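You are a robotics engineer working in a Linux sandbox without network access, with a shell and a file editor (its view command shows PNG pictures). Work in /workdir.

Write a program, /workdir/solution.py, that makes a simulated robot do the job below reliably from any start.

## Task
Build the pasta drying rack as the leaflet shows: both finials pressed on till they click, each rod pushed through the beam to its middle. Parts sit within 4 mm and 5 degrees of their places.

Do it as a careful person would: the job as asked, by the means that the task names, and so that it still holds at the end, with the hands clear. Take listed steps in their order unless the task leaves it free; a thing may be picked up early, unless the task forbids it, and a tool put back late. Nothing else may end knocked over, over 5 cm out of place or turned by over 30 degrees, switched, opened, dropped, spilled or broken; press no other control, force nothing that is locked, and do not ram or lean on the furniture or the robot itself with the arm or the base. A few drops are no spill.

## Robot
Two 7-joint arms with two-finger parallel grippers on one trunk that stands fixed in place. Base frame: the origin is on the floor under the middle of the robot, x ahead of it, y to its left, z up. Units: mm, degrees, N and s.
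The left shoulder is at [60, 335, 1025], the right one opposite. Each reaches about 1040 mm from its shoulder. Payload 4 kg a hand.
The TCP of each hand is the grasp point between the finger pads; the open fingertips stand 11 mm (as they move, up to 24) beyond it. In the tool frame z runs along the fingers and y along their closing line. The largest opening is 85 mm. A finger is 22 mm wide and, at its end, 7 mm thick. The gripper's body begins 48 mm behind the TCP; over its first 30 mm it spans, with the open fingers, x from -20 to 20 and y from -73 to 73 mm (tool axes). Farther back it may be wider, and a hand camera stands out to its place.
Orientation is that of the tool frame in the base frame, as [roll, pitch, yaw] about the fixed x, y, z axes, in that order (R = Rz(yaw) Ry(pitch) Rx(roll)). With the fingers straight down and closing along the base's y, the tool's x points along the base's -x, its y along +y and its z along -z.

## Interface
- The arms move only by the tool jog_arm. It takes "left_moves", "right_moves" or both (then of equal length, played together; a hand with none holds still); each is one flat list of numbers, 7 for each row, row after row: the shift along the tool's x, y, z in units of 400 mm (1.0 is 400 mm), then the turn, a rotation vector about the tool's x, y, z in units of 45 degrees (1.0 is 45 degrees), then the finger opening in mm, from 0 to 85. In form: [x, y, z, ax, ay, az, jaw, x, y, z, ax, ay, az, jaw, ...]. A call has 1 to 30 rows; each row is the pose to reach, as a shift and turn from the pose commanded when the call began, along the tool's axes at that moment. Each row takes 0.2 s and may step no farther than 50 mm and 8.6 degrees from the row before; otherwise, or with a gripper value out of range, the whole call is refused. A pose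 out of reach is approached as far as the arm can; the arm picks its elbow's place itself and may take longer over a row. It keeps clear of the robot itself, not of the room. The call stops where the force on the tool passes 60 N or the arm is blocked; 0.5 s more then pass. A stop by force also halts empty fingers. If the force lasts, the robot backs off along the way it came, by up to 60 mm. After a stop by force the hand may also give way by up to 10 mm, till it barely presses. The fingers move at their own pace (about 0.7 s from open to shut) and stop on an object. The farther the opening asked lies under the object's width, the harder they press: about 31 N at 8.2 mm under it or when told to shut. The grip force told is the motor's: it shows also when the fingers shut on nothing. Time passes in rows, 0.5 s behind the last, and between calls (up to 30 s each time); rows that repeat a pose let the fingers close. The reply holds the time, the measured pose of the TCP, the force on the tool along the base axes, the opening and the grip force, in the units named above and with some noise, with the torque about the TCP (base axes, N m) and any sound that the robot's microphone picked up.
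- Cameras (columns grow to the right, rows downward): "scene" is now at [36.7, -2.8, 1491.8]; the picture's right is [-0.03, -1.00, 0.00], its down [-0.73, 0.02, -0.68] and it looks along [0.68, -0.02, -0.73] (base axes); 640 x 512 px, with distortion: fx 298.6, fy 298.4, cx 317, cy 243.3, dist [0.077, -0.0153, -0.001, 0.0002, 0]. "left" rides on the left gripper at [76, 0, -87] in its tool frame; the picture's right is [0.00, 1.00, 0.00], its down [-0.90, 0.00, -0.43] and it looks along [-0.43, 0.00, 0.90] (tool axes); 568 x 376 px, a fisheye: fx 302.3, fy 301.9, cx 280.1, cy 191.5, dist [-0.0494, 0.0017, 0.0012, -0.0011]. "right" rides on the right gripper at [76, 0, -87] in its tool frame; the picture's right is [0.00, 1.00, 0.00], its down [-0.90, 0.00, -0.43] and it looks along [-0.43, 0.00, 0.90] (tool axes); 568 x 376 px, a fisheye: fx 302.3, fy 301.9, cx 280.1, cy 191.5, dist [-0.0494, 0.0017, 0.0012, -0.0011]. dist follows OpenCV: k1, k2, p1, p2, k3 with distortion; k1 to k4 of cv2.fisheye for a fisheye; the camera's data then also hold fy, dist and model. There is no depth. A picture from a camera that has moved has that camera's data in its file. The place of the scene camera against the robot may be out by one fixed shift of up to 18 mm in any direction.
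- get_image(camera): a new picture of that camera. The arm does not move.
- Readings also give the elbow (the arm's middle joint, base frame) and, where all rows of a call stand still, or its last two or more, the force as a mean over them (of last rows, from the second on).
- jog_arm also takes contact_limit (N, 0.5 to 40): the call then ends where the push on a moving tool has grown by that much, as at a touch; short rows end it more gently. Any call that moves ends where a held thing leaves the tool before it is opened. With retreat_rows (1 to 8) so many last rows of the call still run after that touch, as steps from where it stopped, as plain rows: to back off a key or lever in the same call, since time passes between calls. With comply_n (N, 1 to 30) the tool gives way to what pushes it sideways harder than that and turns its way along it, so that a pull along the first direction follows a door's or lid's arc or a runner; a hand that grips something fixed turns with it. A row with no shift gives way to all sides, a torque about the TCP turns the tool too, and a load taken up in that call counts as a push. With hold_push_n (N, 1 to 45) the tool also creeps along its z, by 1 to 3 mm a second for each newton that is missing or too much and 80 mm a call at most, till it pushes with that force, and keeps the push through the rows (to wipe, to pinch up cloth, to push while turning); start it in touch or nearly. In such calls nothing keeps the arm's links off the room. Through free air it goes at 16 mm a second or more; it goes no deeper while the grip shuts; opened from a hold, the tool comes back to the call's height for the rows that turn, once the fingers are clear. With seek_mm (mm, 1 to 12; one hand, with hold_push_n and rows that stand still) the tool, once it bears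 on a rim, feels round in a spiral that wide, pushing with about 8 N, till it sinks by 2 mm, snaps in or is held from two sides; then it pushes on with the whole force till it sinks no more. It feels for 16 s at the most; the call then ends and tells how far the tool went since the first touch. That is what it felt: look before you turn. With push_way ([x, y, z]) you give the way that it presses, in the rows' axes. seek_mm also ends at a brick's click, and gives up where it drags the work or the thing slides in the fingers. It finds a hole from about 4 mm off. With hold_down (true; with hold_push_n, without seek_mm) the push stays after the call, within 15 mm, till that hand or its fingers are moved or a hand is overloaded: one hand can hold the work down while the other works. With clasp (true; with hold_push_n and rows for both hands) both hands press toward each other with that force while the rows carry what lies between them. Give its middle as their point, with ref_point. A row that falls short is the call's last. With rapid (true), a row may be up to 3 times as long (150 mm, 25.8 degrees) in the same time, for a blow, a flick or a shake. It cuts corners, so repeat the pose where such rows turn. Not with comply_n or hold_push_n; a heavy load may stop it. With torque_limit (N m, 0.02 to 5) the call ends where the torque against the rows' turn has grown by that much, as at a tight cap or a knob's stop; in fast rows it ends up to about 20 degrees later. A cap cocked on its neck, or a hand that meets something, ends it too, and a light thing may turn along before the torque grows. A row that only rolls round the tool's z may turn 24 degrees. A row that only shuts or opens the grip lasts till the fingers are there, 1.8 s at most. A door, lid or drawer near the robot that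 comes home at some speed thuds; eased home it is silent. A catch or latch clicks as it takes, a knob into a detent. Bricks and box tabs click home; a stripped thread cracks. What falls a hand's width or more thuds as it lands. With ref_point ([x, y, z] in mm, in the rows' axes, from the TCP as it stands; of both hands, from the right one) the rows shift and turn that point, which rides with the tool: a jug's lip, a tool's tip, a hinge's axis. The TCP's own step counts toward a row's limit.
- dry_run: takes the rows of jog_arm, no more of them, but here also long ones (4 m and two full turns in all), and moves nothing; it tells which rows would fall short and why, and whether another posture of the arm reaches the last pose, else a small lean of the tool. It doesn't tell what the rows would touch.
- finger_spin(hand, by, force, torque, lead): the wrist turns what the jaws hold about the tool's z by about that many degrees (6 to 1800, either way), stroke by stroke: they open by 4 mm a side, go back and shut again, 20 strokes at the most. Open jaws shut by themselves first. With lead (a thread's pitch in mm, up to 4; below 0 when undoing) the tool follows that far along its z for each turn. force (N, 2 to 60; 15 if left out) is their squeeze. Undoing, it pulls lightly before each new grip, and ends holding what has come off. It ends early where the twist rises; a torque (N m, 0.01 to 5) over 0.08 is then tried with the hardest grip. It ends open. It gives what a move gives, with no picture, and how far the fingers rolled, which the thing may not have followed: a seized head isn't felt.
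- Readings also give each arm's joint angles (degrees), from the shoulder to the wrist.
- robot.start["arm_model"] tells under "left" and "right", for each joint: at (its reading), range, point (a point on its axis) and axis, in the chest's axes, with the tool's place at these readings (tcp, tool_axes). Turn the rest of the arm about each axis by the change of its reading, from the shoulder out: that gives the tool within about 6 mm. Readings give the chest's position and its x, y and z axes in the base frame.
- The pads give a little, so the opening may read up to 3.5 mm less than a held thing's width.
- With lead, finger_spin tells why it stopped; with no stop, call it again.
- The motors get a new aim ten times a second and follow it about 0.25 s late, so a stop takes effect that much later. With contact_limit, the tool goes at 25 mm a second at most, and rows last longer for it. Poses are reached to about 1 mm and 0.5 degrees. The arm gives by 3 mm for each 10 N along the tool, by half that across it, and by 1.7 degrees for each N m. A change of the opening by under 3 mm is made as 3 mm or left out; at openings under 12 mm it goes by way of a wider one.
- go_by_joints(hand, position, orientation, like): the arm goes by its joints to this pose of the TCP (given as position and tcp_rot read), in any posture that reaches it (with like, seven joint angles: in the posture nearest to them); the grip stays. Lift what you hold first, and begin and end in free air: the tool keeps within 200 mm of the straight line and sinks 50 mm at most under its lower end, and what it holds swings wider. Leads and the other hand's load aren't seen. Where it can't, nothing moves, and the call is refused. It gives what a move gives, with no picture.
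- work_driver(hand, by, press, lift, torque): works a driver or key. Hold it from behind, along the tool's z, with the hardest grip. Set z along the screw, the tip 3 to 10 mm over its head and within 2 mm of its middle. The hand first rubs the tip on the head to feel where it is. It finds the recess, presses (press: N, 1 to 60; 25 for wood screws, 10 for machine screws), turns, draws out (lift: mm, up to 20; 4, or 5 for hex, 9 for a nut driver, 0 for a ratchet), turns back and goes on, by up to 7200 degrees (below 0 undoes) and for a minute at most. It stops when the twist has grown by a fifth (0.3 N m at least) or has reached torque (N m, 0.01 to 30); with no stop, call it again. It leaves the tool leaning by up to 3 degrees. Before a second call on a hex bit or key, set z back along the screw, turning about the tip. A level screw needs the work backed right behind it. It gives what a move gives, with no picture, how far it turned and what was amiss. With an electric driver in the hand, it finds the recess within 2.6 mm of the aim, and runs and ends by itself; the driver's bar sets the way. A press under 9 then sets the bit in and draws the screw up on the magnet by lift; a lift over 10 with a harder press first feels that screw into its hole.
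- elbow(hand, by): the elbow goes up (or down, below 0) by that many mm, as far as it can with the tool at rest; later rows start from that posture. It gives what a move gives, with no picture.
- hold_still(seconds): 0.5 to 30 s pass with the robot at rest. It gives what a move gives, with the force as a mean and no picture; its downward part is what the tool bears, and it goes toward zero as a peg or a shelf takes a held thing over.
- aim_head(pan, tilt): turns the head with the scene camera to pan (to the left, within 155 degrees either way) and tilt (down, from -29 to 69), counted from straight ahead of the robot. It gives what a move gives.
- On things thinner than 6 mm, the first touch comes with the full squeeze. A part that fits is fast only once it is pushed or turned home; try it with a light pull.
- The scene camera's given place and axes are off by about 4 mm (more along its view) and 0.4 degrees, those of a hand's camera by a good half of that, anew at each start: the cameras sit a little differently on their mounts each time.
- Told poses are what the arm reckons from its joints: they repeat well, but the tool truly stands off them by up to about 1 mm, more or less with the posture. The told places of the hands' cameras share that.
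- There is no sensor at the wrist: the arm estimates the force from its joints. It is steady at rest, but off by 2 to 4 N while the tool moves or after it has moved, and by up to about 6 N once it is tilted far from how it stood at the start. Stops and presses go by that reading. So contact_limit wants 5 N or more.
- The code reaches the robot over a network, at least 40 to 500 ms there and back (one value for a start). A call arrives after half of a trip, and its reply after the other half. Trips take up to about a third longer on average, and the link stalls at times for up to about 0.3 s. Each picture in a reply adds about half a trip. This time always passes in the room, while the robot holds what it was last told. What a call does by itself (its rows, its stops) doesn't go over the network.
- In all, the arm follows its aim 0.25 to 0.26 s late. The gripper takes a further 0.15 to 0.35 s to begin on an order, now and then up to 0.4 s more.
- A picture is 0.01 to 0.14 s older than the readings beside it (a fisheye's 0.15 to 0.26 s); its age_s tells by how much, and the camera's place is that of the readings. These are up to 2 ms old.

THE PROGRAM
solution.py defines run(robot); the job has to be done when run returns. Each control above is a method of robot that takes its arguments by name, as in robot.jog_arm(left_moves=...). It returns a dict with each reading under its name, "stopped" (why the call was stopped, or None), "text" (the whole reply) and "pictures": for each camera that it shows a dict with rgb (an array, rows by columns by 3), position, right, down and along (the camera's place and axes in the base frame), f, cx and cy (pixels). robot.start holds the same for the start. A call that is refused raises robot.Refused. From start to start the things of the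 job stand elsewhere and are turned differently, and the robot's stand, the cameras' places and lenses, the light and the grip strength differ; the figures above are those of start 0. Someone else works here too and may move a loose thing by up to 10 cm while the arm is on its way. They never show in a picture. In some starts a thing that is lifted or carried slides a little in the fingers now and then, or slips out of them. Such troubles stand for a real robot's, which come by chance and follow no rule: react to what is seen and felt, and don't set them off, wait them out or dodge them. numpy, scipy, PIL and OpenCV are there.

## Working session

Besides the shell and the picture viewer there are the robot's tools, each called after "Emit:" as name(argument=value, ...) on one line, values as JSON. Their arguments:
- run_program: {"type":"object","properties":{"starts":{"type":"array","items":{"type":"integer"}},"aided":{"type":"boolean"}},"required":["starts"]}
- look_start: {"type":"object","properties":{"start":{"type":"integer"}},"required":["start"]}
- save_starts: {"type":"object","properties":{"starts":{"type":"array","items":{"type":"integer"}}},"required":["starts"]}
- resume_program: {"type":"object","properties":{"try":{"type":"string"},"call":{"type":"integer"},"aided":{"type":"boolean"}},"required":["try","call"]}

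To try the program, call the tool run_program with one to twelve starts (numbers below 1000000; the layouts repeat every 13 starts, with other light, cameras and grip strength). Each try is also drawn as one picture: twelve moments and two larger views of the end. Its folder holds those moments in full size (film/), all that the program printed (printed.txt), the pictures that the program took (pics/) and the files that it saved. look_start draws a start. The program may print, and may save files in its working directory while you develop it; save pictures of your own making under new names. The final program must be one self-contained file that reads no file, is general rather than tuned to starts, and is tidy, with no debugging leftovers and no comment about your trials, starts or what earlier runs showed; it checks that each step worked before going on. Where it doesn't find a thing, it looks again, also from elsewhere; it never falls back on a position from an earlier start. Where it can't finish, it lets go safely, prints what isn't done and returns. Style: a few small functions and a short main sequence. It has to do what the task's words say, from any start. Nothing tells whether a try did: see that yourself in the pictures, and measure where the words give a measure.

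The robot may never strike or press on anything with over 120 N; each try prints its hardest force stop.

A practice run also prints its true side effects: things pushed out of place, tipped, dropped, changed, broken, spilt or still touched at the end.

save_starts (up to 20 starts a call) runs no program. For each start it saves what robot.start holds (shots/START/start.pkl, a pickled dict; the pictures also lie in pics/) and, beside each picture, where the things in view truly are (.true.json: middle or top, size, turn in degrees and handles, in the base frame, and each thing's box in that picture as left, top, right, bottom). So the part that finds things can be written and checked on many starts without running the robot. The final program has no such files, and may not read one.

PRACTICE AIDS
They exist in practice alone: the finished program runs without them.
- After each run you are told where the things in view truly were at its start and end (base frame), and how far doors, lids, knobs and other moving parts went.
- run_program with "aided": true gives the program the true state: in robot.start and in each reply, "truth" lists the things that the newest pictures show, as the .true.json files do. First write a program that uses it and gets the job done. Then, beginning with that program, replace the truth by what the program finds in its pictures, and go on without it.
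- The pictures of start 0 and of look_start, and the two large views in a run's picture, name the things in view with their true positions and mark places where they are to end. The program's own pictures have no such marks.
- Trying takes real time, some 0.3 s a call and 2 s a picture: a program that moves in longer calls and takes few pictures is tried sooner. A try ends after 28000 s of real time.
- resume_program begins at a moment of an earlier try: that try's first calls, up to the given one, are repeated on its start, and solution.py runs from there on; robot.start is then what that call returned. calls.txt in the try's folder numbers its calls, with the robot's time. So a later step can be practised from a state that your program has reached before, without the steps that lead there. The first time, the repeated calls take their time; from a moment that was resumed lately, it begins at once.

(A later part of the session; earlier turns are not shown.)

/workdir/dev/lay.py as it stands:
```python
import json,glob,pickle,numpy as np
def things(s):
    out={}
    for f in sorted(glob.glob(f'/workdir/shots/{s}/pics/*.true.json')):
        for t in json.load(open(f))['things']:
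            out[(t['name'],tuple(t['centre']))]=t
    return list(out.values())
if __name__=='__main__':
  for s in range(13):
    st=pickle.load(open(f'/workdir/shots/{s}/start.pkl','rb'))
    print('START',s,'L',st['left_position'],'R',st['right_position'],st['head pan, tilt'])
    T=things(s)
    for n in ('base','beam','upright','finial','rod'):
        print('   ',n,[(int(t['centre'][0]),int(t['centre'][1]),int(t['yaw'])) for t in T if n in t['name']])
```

Emit:
run_program(starts=[62,63,64,65,66,67,68,69,70,71,72,73], aided=false)

```text
start 62: the program ran to its end; ended at 948 s after 567 calls; force stops 0; side effects: none; picture: runs/031_start62/film.png
truly, at the start (base frame, mm): pasta rack base middle [779.0, -65.0, 753.0], turned 75.0 degrees; rack upright middle [558.0, -14.0, 754.0], turned -88.0 degrees; rack upright middle [580.0, -252.0, 754.0], turned -90.0 degrees; rack beam middle [628.0, -139.0, 755.0], turned -90.0 degrees; drying rod middle [653.0, 294.0, 756.0], turned -90.0 degrees; drying rod middle [653.0, 252.0, 756.0], turned -90.0 degrees; drying rod middle [652.0, 210.0, 756.0], turned -90.0 degrees; drying rod middle [652.0, 168.0, 756.0], turned -90.0 degrees; drying rod middle [651.0, -419.0, 756.0], turned -72.0 degrees; drying rod middle [664.0, -459.0, 756.0], turned -72.0 degrees; drying rod middle [677.0, -499.0, 756.0], turned -72.0 degrees; drying rod middle [689.0, -539.0, 756.0], turned -72.0 degrees; rack finial middle [644.0, 107.0, 754.0], turned 53.0 degrees; rack finial middle [532.0, -186.0, 754.0], turned -87.0 degrees; rod rest middle [653.0, 231.0, 746.0], turned -90.0 degrees; rod rest middle [670.0, -479.0, 746.0], turned -72.0 degrees
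truly, at the end (base frame, mm): pasta rack base middle [779.0, -65.0, 753.0], turned 75.0 degrees; rack upright middle [817.0, 80.0, 853.0], turned 166.0 degrees; rack upright middle [742.0, -210.0, 853.0], turned -15.0 degrees; rack beam middle [779.0, -65.0, 932.0], turned -105.0 degrees; drying rod middle [785.0, -49.0, 932.0], turned -105.0 degrees; drying rod middle [791.0, -17.0, 932.0], turned -105.0 degrees; drying rod middle [801.0, 15.0, 932.0], turned -105.0 degrees; drying rod middle [809.0, 47.0, 932.0], turned -105.0 degrees; drying rod middle [775.0, -81.0, 932.0], turned -105.0 degrees; drying rod middle [768.0, -113.0, 932.0], turned -106.0 degrees; drying rod middle [759.0, -145.0, 932.0], turned -106.0 degrees; drying rod middle [751.0, -177.0, 932.0], turned -105.0 degrees; rack finial middle [817.0, 80.0, 961.0], turned 34.0 degrees; rack finial middle [742.0, -210.0, 961.0], turned -70.0 degrees; rod rest middle [653.0, 231.0, 746.0], turned -91.0 degrees; red tape gun middle [694.0, 564.0, 769.0], turned 10.0 degrees
The rack is built.

start 63: the program ran to its end; ended at 787 s after 513 calls; force stops 0; side effects: none; picture: runs/031_start63/film.png
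truly, at the start (base frame, mm): pasta rack base middle [790.0, 42.0, 753.0], turned 101.0 degrees; rack upright middle [609.0, 127.0, 754.0], turned -81.0 degrees; rack upright middle [549.0, -160.0, 754.0], turned -81.0 degrees; rack beam middle [670.0, 13.0, 755.0], turned -90.0 degrees; drying rod middle [717.0, 420.0, 756.0], turned -98.0 degrees; drying rod middle [711.0, 378.0, 756.0], turned -98.0 degrees; drying rod middle [705.0, 336.0, 756.0], turned -98.0 degrees; drying rod middle [699.0, 295.0, 756.0], turned -98.0 degrees; drying rod middle [660.0, -319.0, 756.0], turned -99.0 degrees; drying rod middle [653.0, -360.0, 756.0], turned -99.0 degrees; drying rod middle [646.0, -402.0, 756.0], turned -99.0 degrees; drying rod middle [639.0, -443.0, 756.0], turned -99.0 degrees; rack finial middle [580.0, -14.0, 754.0], turned -92.0 degrees; rack finial middle [816.0, -191.0, 754.0], turned -102.0 degrees; rod rest middle [708.0, 357.0, 746.0], turned -98.0 degrees
truly, at the end (base frame, mm): pasta rack base middle [790.0, 42.0, 753.0], turned 102.0 degrees; rack upright middle [760.0, 189.0, 854.0], turned 102.0 degrees; rack upright middle [820.0, -105.0, 854.0], turned 11.0 degrees; rack beam middle [791.0, 42.0, 932.0], turned -78.0 degrees; drying rod middle [766.0, 155.0, 932.0], turned -79.0 degrees; drying rod middle [775.0, 123.0, 932.0], turned -79.0 degrees; drying rod middle [781.0, 90.0, 932.0], turned -79.0 degrees; drying rod middle [786.0, 58.0, 932.0], turned -79.0 degrees; drying rod middle [793.0, 25.0, 932.0], turned -79.0 degrees; drying rod middle [800.0, -7.0, 932.0], turned -79.0 degrees; drying rod middle [806.0, -39.0, 932.0], turned -79.0 degrees; drying rod middle [813.0, -71.0, 932.0], turned -79.0 degrees; rack finial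 middle [760.0, 189.0, 961.0], turned -91.0 degrees; rack finial middle [820.0, -105.0, 961.0], turned -97.0 degrees; rod rest middle [650.0, -381.0, 746.0], turned -99.0 degrees
The rack is built.

start 64: the program ran to its end; ended at 987 s after 687 calls; force stops 0; side effects: none; picture: runs/031_start64/film.png
truly, at the start (base frame, mm): pasta rack base middle [453.0, 620.0, 753.0], turned -38.0 degrees; rack upright middle [260.0, 557.0, 754.0], turned -50.0 degrees; rack upright middle [430.0, 384.0, 754.0], turned -46.0 degrees; rack beam middle [440.0, 462.0, 755.0], turned -44.0 degrees; drying rod middle [122.0, 844.0, 756.0], turned -53.0 degrees; drying rod middle [148.0, 811.0, 756.0], turned -53.0 degrees; drying rod middle [173.0, 777.0, 756.0], turned -53.0 degrees; drying rod middle [199.0, 744.0, 756.0], turned -53.0 degrees; drying rod middle [693.0, 403.0, 756.0], turned -12.0 degrees; drying rod middle [734.0, 394.0, 756.0], turned -12.0 degrees; drying rod middle [775.0, 385.0, 756.0], turned -12.0 degrees; drying rod middle [816.0, 376.0, 756.0], turned -12.0 degrees; rack finial middle [281.0, 451.0, 754.0], turned 37.0 degrees; rack finial middle [491.0, 236.0, 754.0], turned -143.0 degrees; rod rest middle [160.0, 794.0, 746.0], turned -53.0 degrees
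truly, at the end (base frame, mm): pasta rack base middle [453.0, 621.0, 753.0], turned -38.0 degrees; rack upright middle [335.0, 713.0, 853.0], turned 142.0 degrees; rack upright middle [572.0, 530.0, 853.0], turned 52.0 degrees; rack beam middle [454.0, 622.0, 932.0], turned -38.0 degrees; drying rod middle [362.0, 691.0, 932.0], turned -37.0 degrees; drying rod middle [388.0, 671.0, 932.0], turned -38.0 degrees; drying rod middle [442.0, 633.0, 932.0], turned -38.0 degrees; drying rod middle [415.0, 651.0, 932.0], turned -38.0 degrees; drying rod middle [466.0, 610.0, 932.0], turned -38.0 degrees; drying rod middle [492.0, 590.0, 932.0], turned -39.0 degrees; drying rod middle [520.0, 573.0, 932.0], turned -38.0 degrees; drying rod middle [547.0, 553.0, 932.0], turned -37.0 degrees; rack finial middle [335.0, 713.0, 961.0], turned 116.0 degrees; rack finial middle [572.0, 530.0, 961.0], turned -144.0 degrees; red tape gun middle [-49.0, 1031.0, 769.0], turned 55.0 degrees; rod rest middle [160.0, 794.0, 746.0], turned -53.0 degrees
Trouble: the left hand has lost its part
The rack is built.

start 65: the program ran to its end; ended at 1150 s after 698 calls; force stops 0; side effects: none; picture: runs/031_start65/film.png
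truly, at the start (base frame, mm): pasta rack base middle [794.0, -82.0, 753.0], turned -87.0 degrees; rack upright middle [584.0, 108.0, 754.0], turned -97.0 degrees; rack upright middle [584.0, -137.0, 754.0], turned -92.0 degrees; rack beam middle [523.0, -15.0, 755.0], turned 90.0 degrees; drying rod middle [739.0, 395.0, 756.0], turned -112.0 degrees; drying rod middle [723.0, 357.0, 756.0], turned -112.0 degrees; drying rod middle [707.0, 318.0, 756.0], turned -112.0 degrees; drying rod middle [691.0, 279.0, 756.0], turned -112.0 degrees; drying rod middle [670.0, -365.0, 756.0], turned -51.0 degrees; drying rod middle [696.0, -397.0, 756.0], turned -51.0 degrees; drying rod middle [723.0, -430.0, 756.0], turned -51.0 degrees; drying rod middle [749.0, -463.0, 756.0], turned -51.0 degrees; rack finial middle [662.0, 90.0, 754.0], turned -144.0 degrees; rack finial middle [649.0, -89.0, 754.0], turned -161.0 degrees; rod rest middle [715.0, 337.0, 746.0], turned -112.0 degrees; rod rest middle [710.0, -414.0, 746.0], turned -51.0 degrees
truly, at the end (base frame, mm): pasta rack base middle [794.0, -82.0, 753.0], turned -87.0 degrees; rack upright middle [787.0, 68.0, 853.0], turned -177.0 degrees; rack upright middle [802.0, -232.0, 853.0], turned 3.0 degrees; rack beam middle [794.0, -82.0, 932.0], turned 93.0 degrees; drying rod middle [788.0, 33.0, 932.0], turned -87.0 degrees; drying rod middle [789.0, 0.0, 932.0], turned -87.0 degrees; drying rod middle [792.0, -33.0, 932.0], turned -87.0 degrees; drying rod middle [793.0, -65.0, 932.0], turned -87.0 degrees; drying rod middle [797.0, -98.0, 932.0], turned -87.0 degrees; drying rod middle [800.0, -164.0, 932.0], turned -87.0 degrees; drying rod middle [801.0, -197.0, 932.0], turned -87.0 degrees; drying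 rod middle [798.0, -131.0, 932.0], turned -87.0 degrees; rack finial middle [787.0, 68.0, 961.0], turned -151.0 degrees; rack finial middle [802.0, -232.0, 961.0], turned -161.0 degrees; rod rest middle [715.0, 338.0, 746.0], turned -113.0 degrees; rod rest middle [710.0, -414.0, 746.0], turned -51.0 degrees
Trouble: the rod does not go in
The rack is built.

start 66: the program ran to its end; ended at 1204 s after 684 calls; force stops 0; side effects: none; picture: runs/031_start66/film.png
truly, at the start (base frame, mm): pasta rack base middle [806.0, -45.0, 753.0], turned 75.0 degrees; rack upright middle [596.0, 33.0, 754.0], turned -100.0 degrees; rack upright middle [609.0, -210.0, 754.0], turned -82.0 degrees; rack beam middle [670.0, -117.0, 755.0], turned -91.0 degrees; drying rod middle [654.0, 348.0, 756.0], turned -64.0 degrees; drying rod middle [673.0, 310.0, 756.0], turned -64.0 degrees; drying rod middle [691.0, 273.0, 756.0], turned -64.0 degrees; drying rod middle [710.0, 235.0, 756.0], turned -64.0 degrees; drying rod middle [762.0, -378.0, 756.0], turned -106.0 degrees; drying rod middle [750.0, -418.0, 756.0], turned -106.0 degrees; drying rod middle [738.0, -458.0, 756.0], turned -106.0 degrees; drying rod middle [727.0, -499.0, 756.0], turned -106.0 degrees; rack finial middle [524.0, 151.0, 754.0], turned -162.0 degrees; rack finial middle [608.0, -352.0, 754.0], turned -152.0 degrees; rod rest middle [682.0, 291.0, 746.0], turned -64.0 degrees; rod rest middle [744.0, -438.0, 746.0], turned -106.0 degrees
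truly, at the end (base frame, mm): pasta rack base middle [807.0, -46.0, 753.0], turned 75.0 degrees; rack upright middle [844.0, 100.0, 853.0], turned 165.0 degrees; rack upright middle [769.0, -190.0, 853.0], turned 165.0 degrees; rack beam middle [806.0, -45.0, 932.0], turned 75.0 degrees; drying rod middle [835.0, 67.0, 932.0], turned -104.0 degrees; drying rod middle [826.0, 35.0, 932.0], turned -104.0 degrees; drying rod middle [818.0, 3.0, 932.0], turned -105.0 degrees; drying rod middle [810.0, -29.0, 932.0], turned -105.0 degrees; drying rod middle [801.0, -60.0, 932.0], turned -104.0 degrees; drying rod middle [794.0, -93.0, 932.0], turned -105.0 degrees; drying rod middle [784.0, -125.0, 932.0], turned -105.0 degrees; drying rod middle [777.0, -157.0, 932.0], turned -105.0 degrees; rack finial middle [844.0, 100.0, 961.0], turned 170.0 degrees; rack finial middle [769.0, -190.0, 961.0], turned -131.0 degrees; rod rest middle [682.0, 291.0, 746.0], turned -64.0 degrees; red tape gun middle [694.0, 614.0, 769.0], turned 10.0 degrees
Trouble: the right hand has lost its part
The rack is built.

start 67: the program ran to its end; ended at 869 s after 505 calls; force stops 0; side effects: none; picture: runs/031_start67/film.png
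truly, at the start (base frame, mm): pasta rack base middle [786.0, 11.0, 753.0], turned -95.0 degrees; rack upright middle [580.0, 111.0, 754.0], turned -90.0 degrees; rack upright middle [571.0, -125.0, 754.0], turned -88.0 degrees; rack beam middle [656.0, 4.0, 755.0], turned -97.0 degrees; drying rod middle [654.0, 387.0, 756.0], turned -65.0 degrees; drying rod middle [671.0, 349.0, 756.0], turned -65.0 degrees; drying rod middle [689.0, 311.0, 756.0], turned -65.0 degrees; drying rod middle [706.0, 273.0, 756.0], turned -65.0 degrees; drying rod middle [747.0, -325.0, 756.0], turned -82.0 degrees; drying rod middle [753.0, -367.0, 756.0], turned -82.0 degrees; drying rod middle [759.0, -409.0, 756.0], turned -82.0 degrees; drying rod middle [764.0, -450.0, 756.0], turned -82.0 degrees; rack finial middle [532.0, 36.0, 754.0], turned 162.0 degrees; rack finial middle [519.0, -56.0, 754.0], turned 128.0 degrees; rod rest middle [680.0, 330.0, 746.0], turned -65.0 degrees; rod rest middle [756.0, -388.0, 746.0], turned -82.0 degrees
truly, at the end (base frame, mm): pasta rack base middle [786.0, 11.0, 753.0], turned -95.0 degrees; rack upright middle [800.0, 160.0, 853.0], turned 175.0 degrees; rack upright middle [772.0, -139.0, 853.0], turned -6.0 degrees; rack beam middle [786.0, 11.0, 932.0], turned -95.0 degrees; drying rod middle [797.0, 126.0, 932.0], turned -95.0 degrees; drying rod middle [794.0, 93.0, 932.0], turned -95.0 degrees; drying rod middle [790.0, 61.0, 932.0], turned -96.0 degrees; drying rod middle [786.0, 27.0, 932.0], turned -95.0 degrees; drying rod middle [783.0, -5.0, 932.0], turned -96.0 degrees; drying rod middle [780.0, -39.0, 932.0], turned -95.0 degrees; drying rod middle [777.0, -71.0, 932.0], turned -95.0 degrees; drying rod middle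 [777.0, -104.0, 932.0], turned -95.0 degrees; rack finial middle [800.0, 160.0, 961.0], turned -129.0 degrees; rack finial middle [772.0, -139.0, 961.0], turned 95.0 degrees; rod rest middle [680.0, 330.0, 746.0], turned -66.0 degrees; red tape gun middle [694.0, 664.0, 769.0], turned 10.0 degrees
Trouble: the finial is not where it was
Trouble: the left hand has lost its part
The rack is built.

start 68: the program ran to its end; ended at 808 s after 517 calls; force stops 0; side effects: none; picture: runs/031_start68/film.png
truly, at the start (base frame, mm): pasta rack base middle [787.0, -65.0, 753.0], turned -87.0 degrees; rack upright middle [570.0, 132.0, 754.0], turned -86.0 degrees; rack upright middle [578.0, -133.0, 754.0], turned -93.0 degrees; rack beam middle [638.0, -83.0, 755.0], turned -87.0 degrees; drying rod middle [732.0, 402.0, 756.0], turned -87.0 degrees; drying rod middle [734.0, 361.0, 756.0], turned -87.0 degrees; drying rod middle [736.0, 319.0, 756.0], turned -87.0 degrees; drying rod middle [738.0, 277.0, 756.0], turned -87.0 degrees; drying rod middle [716.0, -327.0, 756.0], turned -106.0 degrees; drying rod middle [704.0, -368.0, 756.0], turned -106.0 degrees; drying rod middle [692.0, -408.0, 756.0], turned -106.0 degrees; drying rod middle [681.0, -448.0, 756.0], turned -106.0 degrees; rack finial middle [683.0, 139.0, 754.0], turned -162.0 degrees; rack finial middle [522.0, -202.0, 754.0], turned -2.0 degrees; rod rest middle [698.0, -388.0, 746.0], turned -106.0 degrees
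truly, at the end (base frame, mm): pasta rack base middle [787.0, -65.0, 753.0], turned -87.0 degrees; rack upright middle [780.0, 85.0, 853.0], turned -177.0 degrees; rack upright middle [794.0, -215.0, 853.0], turned 3.0 degrees; rack beam middle [788.0, -65.0, 932.0], turned -87.0 degrees; drying rod middle [782.0, 51.0, 932.0], turned -88.0 degrees; drying rod middle [783.0, 17.0, 932.0], turned -87.0 degrees; drying rod middle [786.0, -15.0, 932.0], turned -88.0 degrees; drying rod middle [786.0, -48.0, 932.0], turned -87.0 degrees; drying rod middle [789.0, -81.0, 932.0], turned -88.0 degrees; drying rod middle [790.0, -114.0, 932.0], turned -87.0 degrees; drying rod middle [790.0, -147.0, 932.0], turned -87.0 degrees; drying rod middle [794.0, -180.0, 932.0], turned -87.0 degrees; rack finial middle [780.0, 85.0, 961.0], turned -167.0 degrees; rack finial middle [794.0, -215.0, 961.0], turned -45.0 degrees; rod rest middle [698.0, -388.0, 746.0], turned -106.0 degrees; rod rest middle [735.0, 340.0, 746.0], turned -87.0 degrees
Trouble: the upright is not where it was
The rack is built.

start 69: the program ran to its end; ended at 857 s after 528 calls; force stops 0; side effects: none; picture: runs/031_start69/film.png
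truly, at the start (base frame, mm): pasta rack base middle [795.0, -35.0, 753.0], turned -107.0 degrees; rack upright middle [574.0, 82.0, 754.0], turned -83.0 degrees; rack upright middle [563.0, -213.0, 754.0], turned -87.0 degrees; rack beam middle [652.0, -14.0, 755.0], turned -88.0 degrees; drying rod middle [766.0, 381.0, 756.0], turned -91.0 degrees; drying rod middle [765.0, 339.0, 756.0], turned -91.0 degrees; drying rod middle [765.0, 297.0, 756.0], turned -91.0 degrees; drying rod middle [764.0, 255.0, 756.0], turned -91.0 degrees; drying rod middle [752.0, -291.0, 756.0], turned -80.0 degrees; drying rod middle [759.0, -332.0, 756.0], turned -80.0 degrees; drying rod middle [767.0, -373.0, 756.0], turned -80.0 degrees; drying rod middle [775.0, -415.0, 756.0], turned -80.0 degrees; rack finial middle [511.0, 54.0, 754.0], turned 124.0 degrees; rack finial middle [496.0, -280.0, 754.0], turned 65.0 degrees; rod rest middle [763.0, -353.0, 746.0], turned -80.0 degrees
truly, at the end (base frame, mm): pasta rack base middle [795.0, -35.0, 753.0], turned -107.0 degrees; rack upright middle [838.0, 108.0, 853.0], turned 163.0 degrees; rack upright middle [752.0, -179.0, 853.0], turned -17.0 degrees; rack beam middle [795.0, -35.0, 932.0], turned -107.0 degrees; drying rod middle [828.0, 76.0, 932.0], turned -106.0 degrees; drying rod middle [819.0, 44.0, 932.0], turned -107.0 degrees; drying rod middle [810.0, 12.0, 932.0], turned -107.0 degrees; drying rod middle [800.0, -19.0, 932.0], turned -107.0 degrees; drying rod middle [792.0, -52.0, 932.0], turned -106.0 degrees; drying rod middle [782.0, -83.0, 932.0], turned -107.0 degrees; drying rod middle [771.0, -114.0, 932.0], turned -107.0 degrees; drying rod middle [760.0, -145.0, 932.0], turned -106.0 degrees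; rack finial middle [838.0, 108.0, 961.0], turned 119.0 degrees; rack finial middle [752.0, -179.0, 961.0], turned 23.0 degrees
The rack is built.

start 70: the program ran to its end; ended at 765 s after 458 calls; force stops 0; side effects: none; picture: runs/031_start70/film.png
truly, at the start (base frame, mm): pasta rack base middle [830.0, -114.0, 753.0], turned -93.0 degrees; rack upright middle [559.0, 96.0, 754.0], turned -103.0 degrees; rack upright middle [529.0, -180.0, 754.0], turned -88.0 degrees; rack beam middle [660.0, -100.0, 755.0], turned -94.0 degrees; drying rod middle [734.0, 376.0, 756.0], turned -79.0 degrees; drying rod middle [742.0, 335.0, 756.0], turned -79.0 degrees; drying rod middle [750.0, 293.0, 756.0], turned -79.0 degrees; drying rod middle [758.0, 252.0, 756.0], turned -79.0 degrees; drying rod middle [746.0, -367.0, 756.0], turned -73.0 degrees; drying rod middle [758.0, -407.0, 756.0], turned -73.0 degrees; drying rod middle [770.0, -447.0, 756.0], turned -73.0 degrees; drying rod middle [782.0, -487.0, 756.0], turned -73.0 degrees; rack finial middle [724.0, 73.0, 754.0], turned -165.0 degrees; rack finial middle [718.0, -259.0, 754.0], turned 8.0 degrees; rod rest middle [746.0, 314.0, 746.0], turned -79.0 degrees
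truly, at the end (base frame, mm): pasta rack base middle [830.0, -114.0, 753.0], turned -94.0 degrees; rack upright middle [840.0, 35.0, 853.0], turned 176.0 degrees; rack upright middle [821.0, -264.0, 853.0], turned -4.0 degrees; rack beam middle [831.0, -115.0, 932.0], turned -94.0 degrees; drying rod middle [836.0, -32.0, 932.0], turned -94.0 degrees; drying rod middle [836.0, 1.0, 932.0], turned -94.0 degrees; drying rod middle [834.0, -65.0, 932.0], turned -94.0 degrees; drying rod middle [832.0, -98.0, 932.0], turned -94.0 degrees; drying rod middle [828.0, -131.0, 932.0], turned -95.0 degrees; drying rod middle [828.0, -164.0, 932.0], turned -94.0 degrees; drying rod middle [824.0, -197.0, 932.0], turned -94.0 degrees; drying rod middle [821.0, -230.0, 932.0], turned -94.0 degrees; rack finial middle [840.0, 35.0, 961.0], turned -178.0 degrees; rack finial middle [821.0, -264.0, 961.0], turned -1.0 degrees; rod rest middle [764.0, -427.0, 746.0], turned -73.0 degrees
The rack is built.

start 71: the program ran to its end; ended at 912 s after 485 calls; force stops 0; side effects: none; picture: runs/031_start71/film.png
truly, at the start (base frame, mm): pasta rack base middle [772.0, -65.0, 753.0], turned -102.0 degrees; rack upright middle [566.0, 126.0, 754.0], turned -93.0 degrees; rack upright middle [568.0, -170.0, 754.0], turned -94.0 degrees; rack beam middle [630.0, 7.0, 755.0], turned -88.0 degrees; drying rod middle [665.0, 405.0, 756.0], turned -96.0 degrees; drying rod middle [661.0, 364.0, 756.0], turned -96.0 degrees; drying rod middle [656.0, 322.0, 756.0], turned -96.0 degrees; drying rod middle [652.0, 280.0, 756.0], turned -96.0 degrees; drying rod middle [727.0, -367.0, 756.0], turned -55.0 degrees; drying rod middle [751.0, -401.0, 756.0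], turned -55.0 degrees; drying rod middle [775.0, -436.0, 756.0], turned -55.0 degrees; drying rod middle [799.0, -470.0, 756.0], turned -55.0 degrees; rack finial middle [509.0, 147.0, 754.0], turned 64.0 degrees; rack finial middle [619.0, -212.0, 754.0], turned -93.0 degrees; rod rest middle [658.0, 343.0, 746.0], turned -96.0 degrees
truly, at the end (base frame, mm): pasta rack base middle [772.0, -65.0, 753.0], turned -102.0 degrees; rack upright middle [803.0, 82.0, 853.0], turned 168.0 degrees; rack upright middle [740.0, -211.0, 853.0], turned -12.0 degrees; rack beam middle [772.0, -64.0, 932.0], turned -102.0 degrees; drying rod middle [797.0, 48.0, 932.0], turned -102.0 degrees; drying rod middle [790.0, 16.0, 932.0], turned -102.0 degrees; drying rod middle [775.0, -48.0, 932.0], turned -103.0 degrees; drying rod middle [782.0, -16.0, 932.0], turned -103.0 degrees; drying rod middle [747.0, -177.0, 932.0], turned -103.0 degrees; drying rod middle [767.0, -80.0, 932.0], turned -103.0 degrees; drying rod middle [753.0, -145.0, 932.0], turned -103.0 degrees; drying rod middle [761.0, -113.0, 932.0], turned -103.0 degrees; rack finial middle [803.0, 82.0, 961.0], turned 22.0 degrees; rack finial middle [740.0, -211.0, 961.0], turned -117.0 degrees; rod rest middle [763.0, -419.0, 746.0], turned -55.0 degrees; rod rest middle [658.0, 343.0, 746.0], turned -96.0 degrees
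The rack is built.

start 72: the program ran to its end; ended at 970 s after 467 calls; force stops 0; side effects: none; picture: runs/031_start72/film.png
truly, at the start (base frame, mm): pasta rack base middle [831.0, -152.0, 753.0], turned -82.0 degrees; rack upright middle [584.0, 1.0, 754.0], turned -89.0 degrees; rack upright middle [591.0, -260.0, 754.0], turned -85.0 degrees; rack beam middle [661.0, -188.0, 755.0], turned -93.0 degrees; drying rod middle [664.0, 299.0, 756.0], turned -70.0 degrees; drying rod middle [679.0, 259.0, 756.0], turned -70.0 degrees; drying rod middle [693.0, 220.0, 756.0], turned -70.0 degrees; drying rod middle [707.0, 180.0, 756.0], turned -70.0 degrees; drying rod middle [689.0, -441.0, 756.0], turned -112.0 degrees; drying rod middle [674.0, -480.0, 756.0], turned -112.0 degrees; drying rod middle [658.0, -519.0, 756.0], turned -112.0 degrees; drying rod middle [643.0, -558.0, 756.0], turned -112.0 degrees; rack finial middle [529.0, 14.0, 754.0], turned -53.0 degrees; rack finial middle [525.0, -195.0, 754.0], turned -7.0 degrees; rod rest middle [686.0, 239.0, 746.0], turned -70.0 degrees; rod rest middle [666.0, -500.0, 746.0], turned -112.0 degrees
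truly, at the end (base frame, mm): pasta rack base middle [831.0, -152.0, 753.0], turned -82.0 degrees; rack upright middle [811.0, -3.0, 853.0], turned -172.0 degrees; rack upright middle [851.0, -301.0, 853.0], turned 7.0 degrees; rack beam middle [831.0, -151.0, 932.0], turned -82.0 degrees; drying rod middle [814.0, -37.0, 932.0], turned -83.0 degrees; drying rod middle [819.0, -70.0, 932.0], turned -83.0 degrees; drying rod middle [825.0, -103.0, 932.0], turned -82.0 degrees; drying rod middle [829.0, -135.0, 932.0], turned -82.0 degrees; drying rod middle [833.0, -168.0, 932.0], turned -83.0 degrees; drying rod middle [836.0, -201.0, 932.0], turned -84.0 degrees; drying rod middle [842.0, -234.0, 932.0], turned -83.0 degrees; drying rod middle [846.0, -267.0, 932.0], turned -82.0 degrees; rack finial middle [811.0, -3.0, 961.0], turned -55.0 degrees; rack finial middle [851.0, -301.0, 961.0], turned 92.0 degrees; rod rest middle [686.0, 239.0, 746.0], turned -70.0 degrees; red tape gun middle [694.0, 564.0, 769.0], turned 10.0 degrees
The rack is built.

start 73: the program ran to its end; ended at 239 s after 96 calls; force stops 0; side effects: none; picture: runs/031_start73/film.png
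truly, at the start (base frame, mm): pasta rack base middle [829.0, 10.0, 753.0], turned -79.0 degrees; rack upright middle [603.0, 144.0, 754.0], turned -79.0 degrees; rack upright middle [634.0, -144.0, 754.0], turned -83.0 degrees; rack beam middle [691.0, -24.0, 755.0], turned -90.0 degrees; drying rod middle [748.0, 427.0, 756.0], turned -78.0 degrees; drying rod middle [757.0, 386.0, 756.0], turned -78.0 degrees; drying rod middle [765.0, 345.0, 756.0], turned -78.0 degrees; drying rod middle [774.0, 303.0, 756.0], turned -78.0 degrees; drying rod middle [699.0, -342.0, 756.0], turned -80.0 degrees; drying rod middle [707.0, -384.0, 756.0], turned -80.0 degrees; drying rod middle [714.0, -425.0, 756.0], turned -80.0 degrees; drying rod middle [721.0, -466.0, 756.0], turned -80.0 degrees; rack finial middle [673.0, 213.0, 754.0], turned -54.0 degrees; rack finial middle [764.0, -256.0, 754.0], turned 22.0 degrees; rod rest middle [761.0, 365.0, 746.0], turned -78.0 degrees
truly, at the end (base frame, mm): pasta rack base middle [829.0, 10.0, 753.0], turned -79.0 degrees; rack upright middle [603.0, 144.0, 754.0], turned -79.0 degrees; rack upright middle [634.0, -144.0, 754.0], turned -83.0 degrees; rack beam middle [691.0, -24.0, 755.0], turned -90.0 degrees; drying rod middle [748.0, 427.0, 756.0], turned -78.0 degrees; drying rod middle [757.0, 386.0, 756.0], turned -78.0 degrees; drying rod middle [765.0, 345.0, 756.0], turned -78.0 degrees; drying rod middle [774.0, 303.0, 756.0], turned -78.0 degrees; drying rod middle [699.0, -342.0, 756.0], turned -80.0 degrees; drying rod middle [707.0, -384.0, 756.0], turned -80.0 degrees; drying rod middle [714.0, -425.0, 756.0], turned -80.0 degrees; drying rod middle [721.0, -466.0, 756.0], turned -80.0 degrees; rack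 finial middle [673.0, 213.0, 754.0], turned -54.0 degrees; rack finial middle [764.0, -256.0, 754.0], turned 22.0 degrees; rod rest middle [761.0, 365.0, 746.0], turned -78.0 degrees; red tape gun middle [744.0, 664.0, 769.0], turned 10.0 degrees
Trouble: stopped (right hand): the arm was blocked (upper arm on something outside); the commanded pose is now the measured one
Trouble: stopped (right hand): the arm was blocked (upper arm on something outside); the commanded pose is now the measured one
Trouble: stopped (right hand): the arm was blocked; the commanded pose is now the measured one
Trouble: stopped (right hand): the arm was blocked (upper arm on something outside); the commanded pose is now the measured one
Trouble: stopped (right hand): the arm was blocked (upper arm on something outside); the commanded pose is now the measured one
Trouble: stopped (right hand): the arm was blocked (upper arm on something outside); the commanded pose is now the measured one
Trouble: stopped (right hand): the arm was blocked; the commanded pose is now the measured one
Stopped: stopped (right hand): the arm was blocked; the commanded pose is now the measured one
Not done: finding the parts, upright, upright, beam, finial, finial, rod, rod, rod, rod, rod, rod, rod, rod, centring
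```

```bash
cd /workdir; cat runs/031_start73/log.txt | grep -v '     fit' | cut -c1-260 | head -70; ls runs/031_start73 runs/031_start73/film
```

```text
     6.2 r gbj [363.9, -227.7, 1054.6] F[1.7, 0.3, -0.4] w85.3/0.0 q[-50, 20, -88, 101, 20, 78, 142] dq 0  
  EXC swing Trouble stopped (right hand): the arm was blocked (upper arm on something outside); the commanded pose is now the measured one
  EXC survey Trouble stopped (right hand): the arm was blocked (upper arm on something outside); the commanded pose is now the measured one
  > withdraw
     9.3 l gbj [617.1, 305.4, 1051.1] F[-0.9, 0.9, 0.8] w85.3/0.0 q[-33, 40, -71, 76, 46, 77, 145] dq 1  {'the right upper arm leant on something, up to 10 N': '', 'stops so far': 1}
     look v4
    13.1 l gbj [644.8, 154.8, 1047.0] F[-0.3, -0.4, 1.0] w85.3/0.0 q[-6, 43, -57, 62, 43, 81, 137] dq 1  {'the right upper arm leant on something, up to 12 N': '', 'stops so far': 1}
    15.1 l gbj [616.7, -15.5, 1050.8] F[0.1, -0.1, -0.6] w85.3/0.0 q[20, 47, -46, 47, 43, 86, 128] dq 0  {'the right upper arm leant on something, up to 12 N': '', 'stops so far': 1}
     look v5
    19.6 l gbj [619.2, 167.3, 1022.6] F[0.3, 0.1, 0.9] w85.3/0.0 q[-6, 47, -60, 60, 44, 89, 137] dq 1  {'the right upper arm leant on something, up to 15 N': '', 'stops so far': 1}
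    21.7 l gbj [565.7, 327.7, 1020.7] F[0.4, 0.6, 0.3] w85.3/0.1 q[-34, 47, -76, 73, 45, 91, 145] dq 1  {'the right upper arm leant on something, up to 16 N': '', 'stops so far': 1}
    23.6 l gbj [489.3, 437.6, 1030.1] F[0.5, -0.1, -0.5] w85.3/0.0 q[-57, 49, -92, 84, 49, 95, 150] dq 0  {'the right upper arm leant on something, up to 16 N': '', 'stops so far': 1}
    25.8 r gbj [459.9, -195.7, 1103.8] F[2.5, 0.9, 1.0] w85.3/0.1 q[-36, 15, -66, 89, 12, 72, 143] dq 0  {'the right upper arm leant on something, up to 12 N': '', 'stops so far': 1}
    28.1 r gbj [547.9, -238.9, 1072.2] F[2.1, 2.1, -0.1] w85.3/0.0 q[-15, 21, -35, 81, 10, 70, 146] dq 0  {'stops so far': 1}
    30.4 r gbj [626.3, -284.9, 1050.9] F[2.5, 1.5, -0.4] w85.3/0.1 q[6, 27, -4, 73, 10, 68, 148] dq 1  {'stops so far': 1}
     look v6
  > refine
  < refine (np.float64(1.0), True, [826.0, 8.0, 752.0, 0.0, 0.0, 11.0])
  > refine
  < refine (np.float64(0.91), True, [688.0, -26.0, 755.0, 0.0, 0.0, -180.0])
  > refine
  < refine (np.float64(0.94), True, [600.0, 142.0, 754.0, -78.0, 64.0, 78.0])
  > refine
  < refine (np.float64(0.98), True, [634.0, -144.0, 754.0, 64.0, 72.0, -64.0])
  > refine
  < refine (np.float64(0.79), True, [762.0, -257.0, 754.0, 0.0, -0.0, 6.0])
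  > refine
  < refine (np.float64(0.85), True, [670.0, 212.0, 754.0, -0.0, -0.0, 6.0])
  > refine
  < refine (np.float64(0.97), True, [721.0, -467.0, 756.0, 0.0, 0.0, 10.0])
  > refine
  < refine (np.float64(1.0), True, [713.0, -426.0, 756.0, -0.0, 0.0, 10.0])
  > refine
  < refine (np.float64(0.83), True, [766.0, 301.0, 756.0, 0.0, -0.0, 12.0])
  > refine
  < refine (np.float64(0.96), True, [697.0, -343.0, 756.0, 0.0, -0.0, 10.0])
  > refine
  < refine (np.float64(0.85), True, [750.0, 383.0, 756.0, -0.0, -0.0, 12.0])
  > refine
  < refine (np.float64(0.91), True, [748.0, 425.0, 756.0, 0.0, 0.0, 12.0])
  > refine
  < refine (np.float64(0.95), True, [707.0, -384.0, 756.0, -0.0, 0.0, 10.0])
  > refine
  < refine (np.float64(0.94), True, [763.0, 343.0, 756.0, 0.0, 0.0, 12.0])
  SURVEY [825.7, 8.0, 752.0, 0.0, 0.1, 11.0] [('bea', 688.0, -26.0, 755.0), ('upr', 600.0, 142.0, 754.0), ('upr', 634.0, -144.0, 754.0), ('fin', 762.0, -257.0, 754.0), ('fin', 670.0, 212.0, 754.0), ('rod', 721.0, -467.0, 756.0), ('rod', 713.0, -426.0, 756.0), 
    42.8 r gbj [492.1, -298.7, 1034.9] F[1.4, -0.2, -0.3] w85.3/0.1 q[-17, 19, -32, 90, 15, 72, 142] dq 0  {'stops so far': 1}
    44.8 r gbj [419.1, -287.8, 1024.5] F[1.4, 2.6, -1.4] w85.3/0.0 q[-36, 17, -57, 99, 17, 74, 141] dq 0  {'stops so far': 1}
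  EXC swing Trouble stopped (right hand): the arm was blocked (upper arm on something outside); the commanded pose is now the measured one
  EXC survey Trouble stopped (right hand): the arm was blocked (upper arm on something outside); the commanded pose is now the measured one
  > withdraw
    49.0 l gbj [617.5, 304.8, 1050.5] F[-1.1, -0.3, -0.2] w85.3/0.1 q[-34, 46, -83, 76, 56, 84, 140] dq 1  {'the right upper arm leant on something, up to 20 N': '', 'hardest press of base, trunk or arm so far': '41 N', 'stops so far': 2}
     look v7
    52.7 l gbj [645.9, 151.4, 1049.5] F[-0.5, -0.1, 1.5] w85.3/0.0 q[-9, 48, -72, 61, 56, 87, 132] dq 0  {'the right upper arm leant on something, up to 20 N': '', 'hardest press of base, trunk or arm so far': '41 N', 'stops so far': 2}
    55.5 l gbj [617.3, -14.7, 1051.0] F[-0.1, 0.0, 0.6] w85.3/0.1 q[16, 52, -63, 46, 58, 92, 124] dq 1  {'the right upper arm leant on something, up to 20 N': '', 'hardest press of base, trunk or arm so far': '41 N', 'stops so far': 2}
     look v8
    59.7 l gbj [610.1, 240.6, 1033.7] F[0.8, 0.1, -0.4] w85.3/0.2 q[-20, 48, -74, 65, 50, 91, 139] dq 3  {'the right upper arm leant on something, up to 22 N': '', 'hardest press of base, trunk or arm so far': '41 N', 'stops so far': 2}
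    62.4 l gbj [489.6, 438.1, 1030.5] F[0.2, 0.5, 0.1] w85.3/0.0 q[-57, 48, -92, 84, 49, 95, 150] dq 0  {'the right upper arm leant on something, up to 22 N': '', 'hardest press of base, trunk or arm so far': '41 N', 'stops so far': 2}
    63.6 r gbj [370.3, -262.3, 1028.4] F[1.4, -1.7, -1.7] w85.3/0.1 q[-52, 20, -84, 105, 21, 75, 138] dq 0  {'the right upper arm leant on something, up to 33 N': '', 'hardest press of base, trunk or arm so far': '41 N', 'stops so far': 2}
    66.0 r gbj [474.0, -258.5, 1044.1] F[2.7, 0.4, -2.1] w85.3/0.1 q[-26, 19, -49, 91, 16, 73, 141] dq 0  {'the right upper arm leant on something, up to 24 N': '', 'hardest press of base, trunk or arm so far': '41 N', 'stops so far': 2}
    68.7 r gbj [625.9, -284.1, 1051.5] F[-0.1, 1.3, -1.1] w85.3/0.1 q[2, 27, -10, 73, 13, 68, 146] dq 1  {'hardest press of base, trunk or arm so far': '41 N', 'stops so far': 2}
     look v9
  > refine
  < refine (np.float64(1.0), True, [826.0, 8.0, 752.0, 0.0, 0.0, 11.0])
  > refine
  < refine (np.float64(0.92), True, [688.0, -26.0, 755.0, 0.0, -0.0, -180.0])
  > refine
  < refine (np.float64(0.98), True, [600.0, 143.0, 754.0, -78.0, 63.0, 78.0])
  > refine
  < refine (np.float64(0.97), True, [633.0, -144.0, 754.0, 64.0, 72.0, -64.0])
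  > refine
runs/031_start73:
calls.txt
film
film.png
log.txt
pics
printed.txt
solution.py
v002.pkl
v003.pkl
v004.pkl
v005.pkl
v006.pkl
v007.pkl
v008.pkl
v009.pkl
v010.pkl
v011.pkl
v012.pkl
v013.pkl
v014.pkl
v015.pkl
v016.pkl
v017.pkl
v018.pkl

runs/031_start73/film:
00_0s.png
01_9s.png
02_28s.png
03_49s.png
04_62s.png
05_87s.png
06_100s.png
07_129s.png
08_146s.png
09_170s.png
10_211s.png
11_239s.png
```

View /workdir/runs/031_start73/film.png

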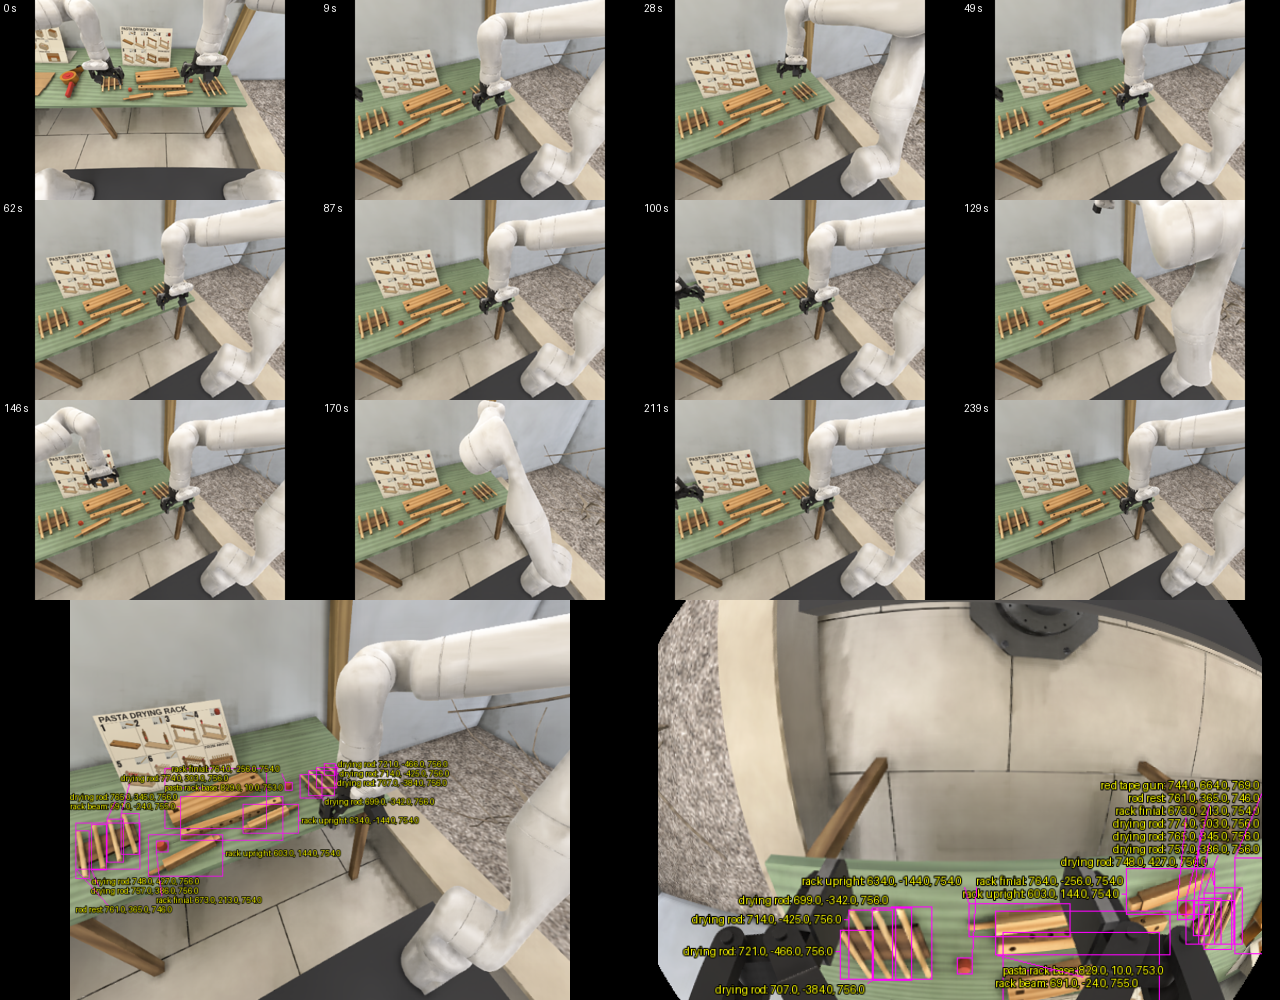

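```bash
cd /workdir; grep -l 'leant\|hardest press' runs/*/log.txt 2>/dev/null; echo; for f in $(grep -l 'leant\|hardest press' runs/*/log.txt); do echo $f $(grep -o "'the [a-z ]* leant[^']*'\|'hardest press[^,]*,[^,]*" $f | sort | uniq -c | sort -rn | head -3 | tr '\n' ' '); done; head -30 runs/031_start73/calls.txt | cut -c1-330; cat dev/h.py | sed -n 30,70p
```

```text
runs/027_start46/log.txt
runs/031_start73/log.txt

runs/027_start46/log.txt 1 'the right upper arm leant on something, up to 21 N'
runs/031_start73/log.txt 12 'hardest press of base, trunk or arm so far': '71 N' 11 'hardest press of base, trunk or arm so far': '66 N' 9 'hardest press of base, trunk or arm so far': '41 N'
1 1.4 s aim_head
2 2.6 s hold_still
3 2.9 s get_image
4 6.2 s go_by_joints
5 7.7 s go_by_joints
6 9.3 s go_by_joints
7 10.5 s hold_still
8 10.8 s get_image
9 13.1 s go_by_joints
10 15.1 s go_by_joints
11 16.3 s hold_still
12 16.5 s get_image
13 19.6 s go_by_joints
14 21.7 s go_by_joints
15 23.6 s go_by_joints
16 25.8 s go_by_joints
17 28.1 s go_by_joints
18 30.4 s go_by_joints
19 31.6 s hold_still
20 31.8 s get_image
21 42.8 s go_by_joints
22 44.8 s go_by_joints
23 47.1 s go_by_joints
24 49.0 s go_by_joints
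25 50.2 s hold_still
26 50.5 s get_image
27 52.7 s go_by_joints
28 55.5 s go_by_joints
29 56.7 s hold_still
30 56.9 s get_image
    class Refused(Exception): pass
    def __init__(self,s): self.start=start(s)
def fake(s,log=False):
    """Cell whose arms move by the model alone."""
    c=Cell.__new__(Cell); r=c.robot=FakeRobot(s); c.loose=[]; c.built=[]; c.setbacks=0
    c.arms=L,R=Arm(r,'left'),Arm(r,'right'); L.other,R.other=R,L
    c.table=find_table([View(r.start['pictures']['scene'])]); c.fixed=furniture(c.table); c.path=[]
    def setq(a,q):
        a.q=q; (at,),(Rm,),_,_=a.forward(q[None]); a.pose=frame(at,Rm[:,2],Rm[:,0]); c.path.append((a.side[0],*at.round().astype(int).tolist()))
        if a.part: a.part.pose=a.pose@a.held
    for a in c.arms: a.swing=lambda q,a=a:setq(a,q)
    c.setq=setq
    return c
```

View /workdir/runs/031_start73/film/04_62s.png

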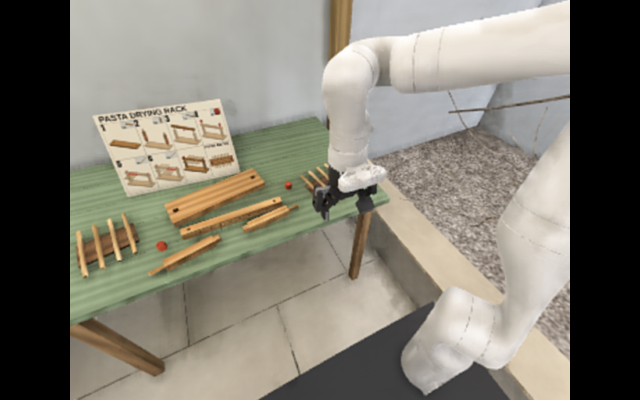

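Emit:
save_starts(starts=[62,63,64,65,66,67,68,69,70,71,72,73])

```text
shots/62: start.pkl, pics/000_scene.true.json, pics/000_right.true.json, pics/000_left.true.json
shots/63: start.pkl, pics/000_scene.true.json, pics/000_right.true.json, pics/000_left.true.json
shots/64: start.pkl, pics/000_scene.true.json, pics/000_right.true.json, pics/000_left.true.json
shots/65: start.pkl, pics/000_scene.true.json, pics/000_right.true.json, pics/000_left.true.json
shots/66: start.pkl, pics/000_scene.true.json, pics/000_right.true.json, pics/000_left.true.json
shots/67: start.pkl, pics/000_scene.true.json, pics/000_right.true.json, pics/000_left.true.json
shots/68: start.pkl, pics/000_scene.true.json, pics/000_right.true.json, pics/000_left.true.json
shots/69: start.pkl, pics/000_scene.true.json, pics/000_right.true.json, pics/000_left.true.json
shots/70: start.pkl, pics/000_scene.true.json, pics/000_right.true.json, pics/000_left.true.json
shots/71: start.pkl, pics/000_scene.true.json, pics/000_right.true.json, pics/000_left.true.json
shots/72: start.pkl, pics/000_scene.true.json, pics/000_right.true.json, pics/000_left.true.json
shots/73: start.pkl, pics/000_scene.true.json, pics/000_right.true.json, pics/000_left.true.json
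```

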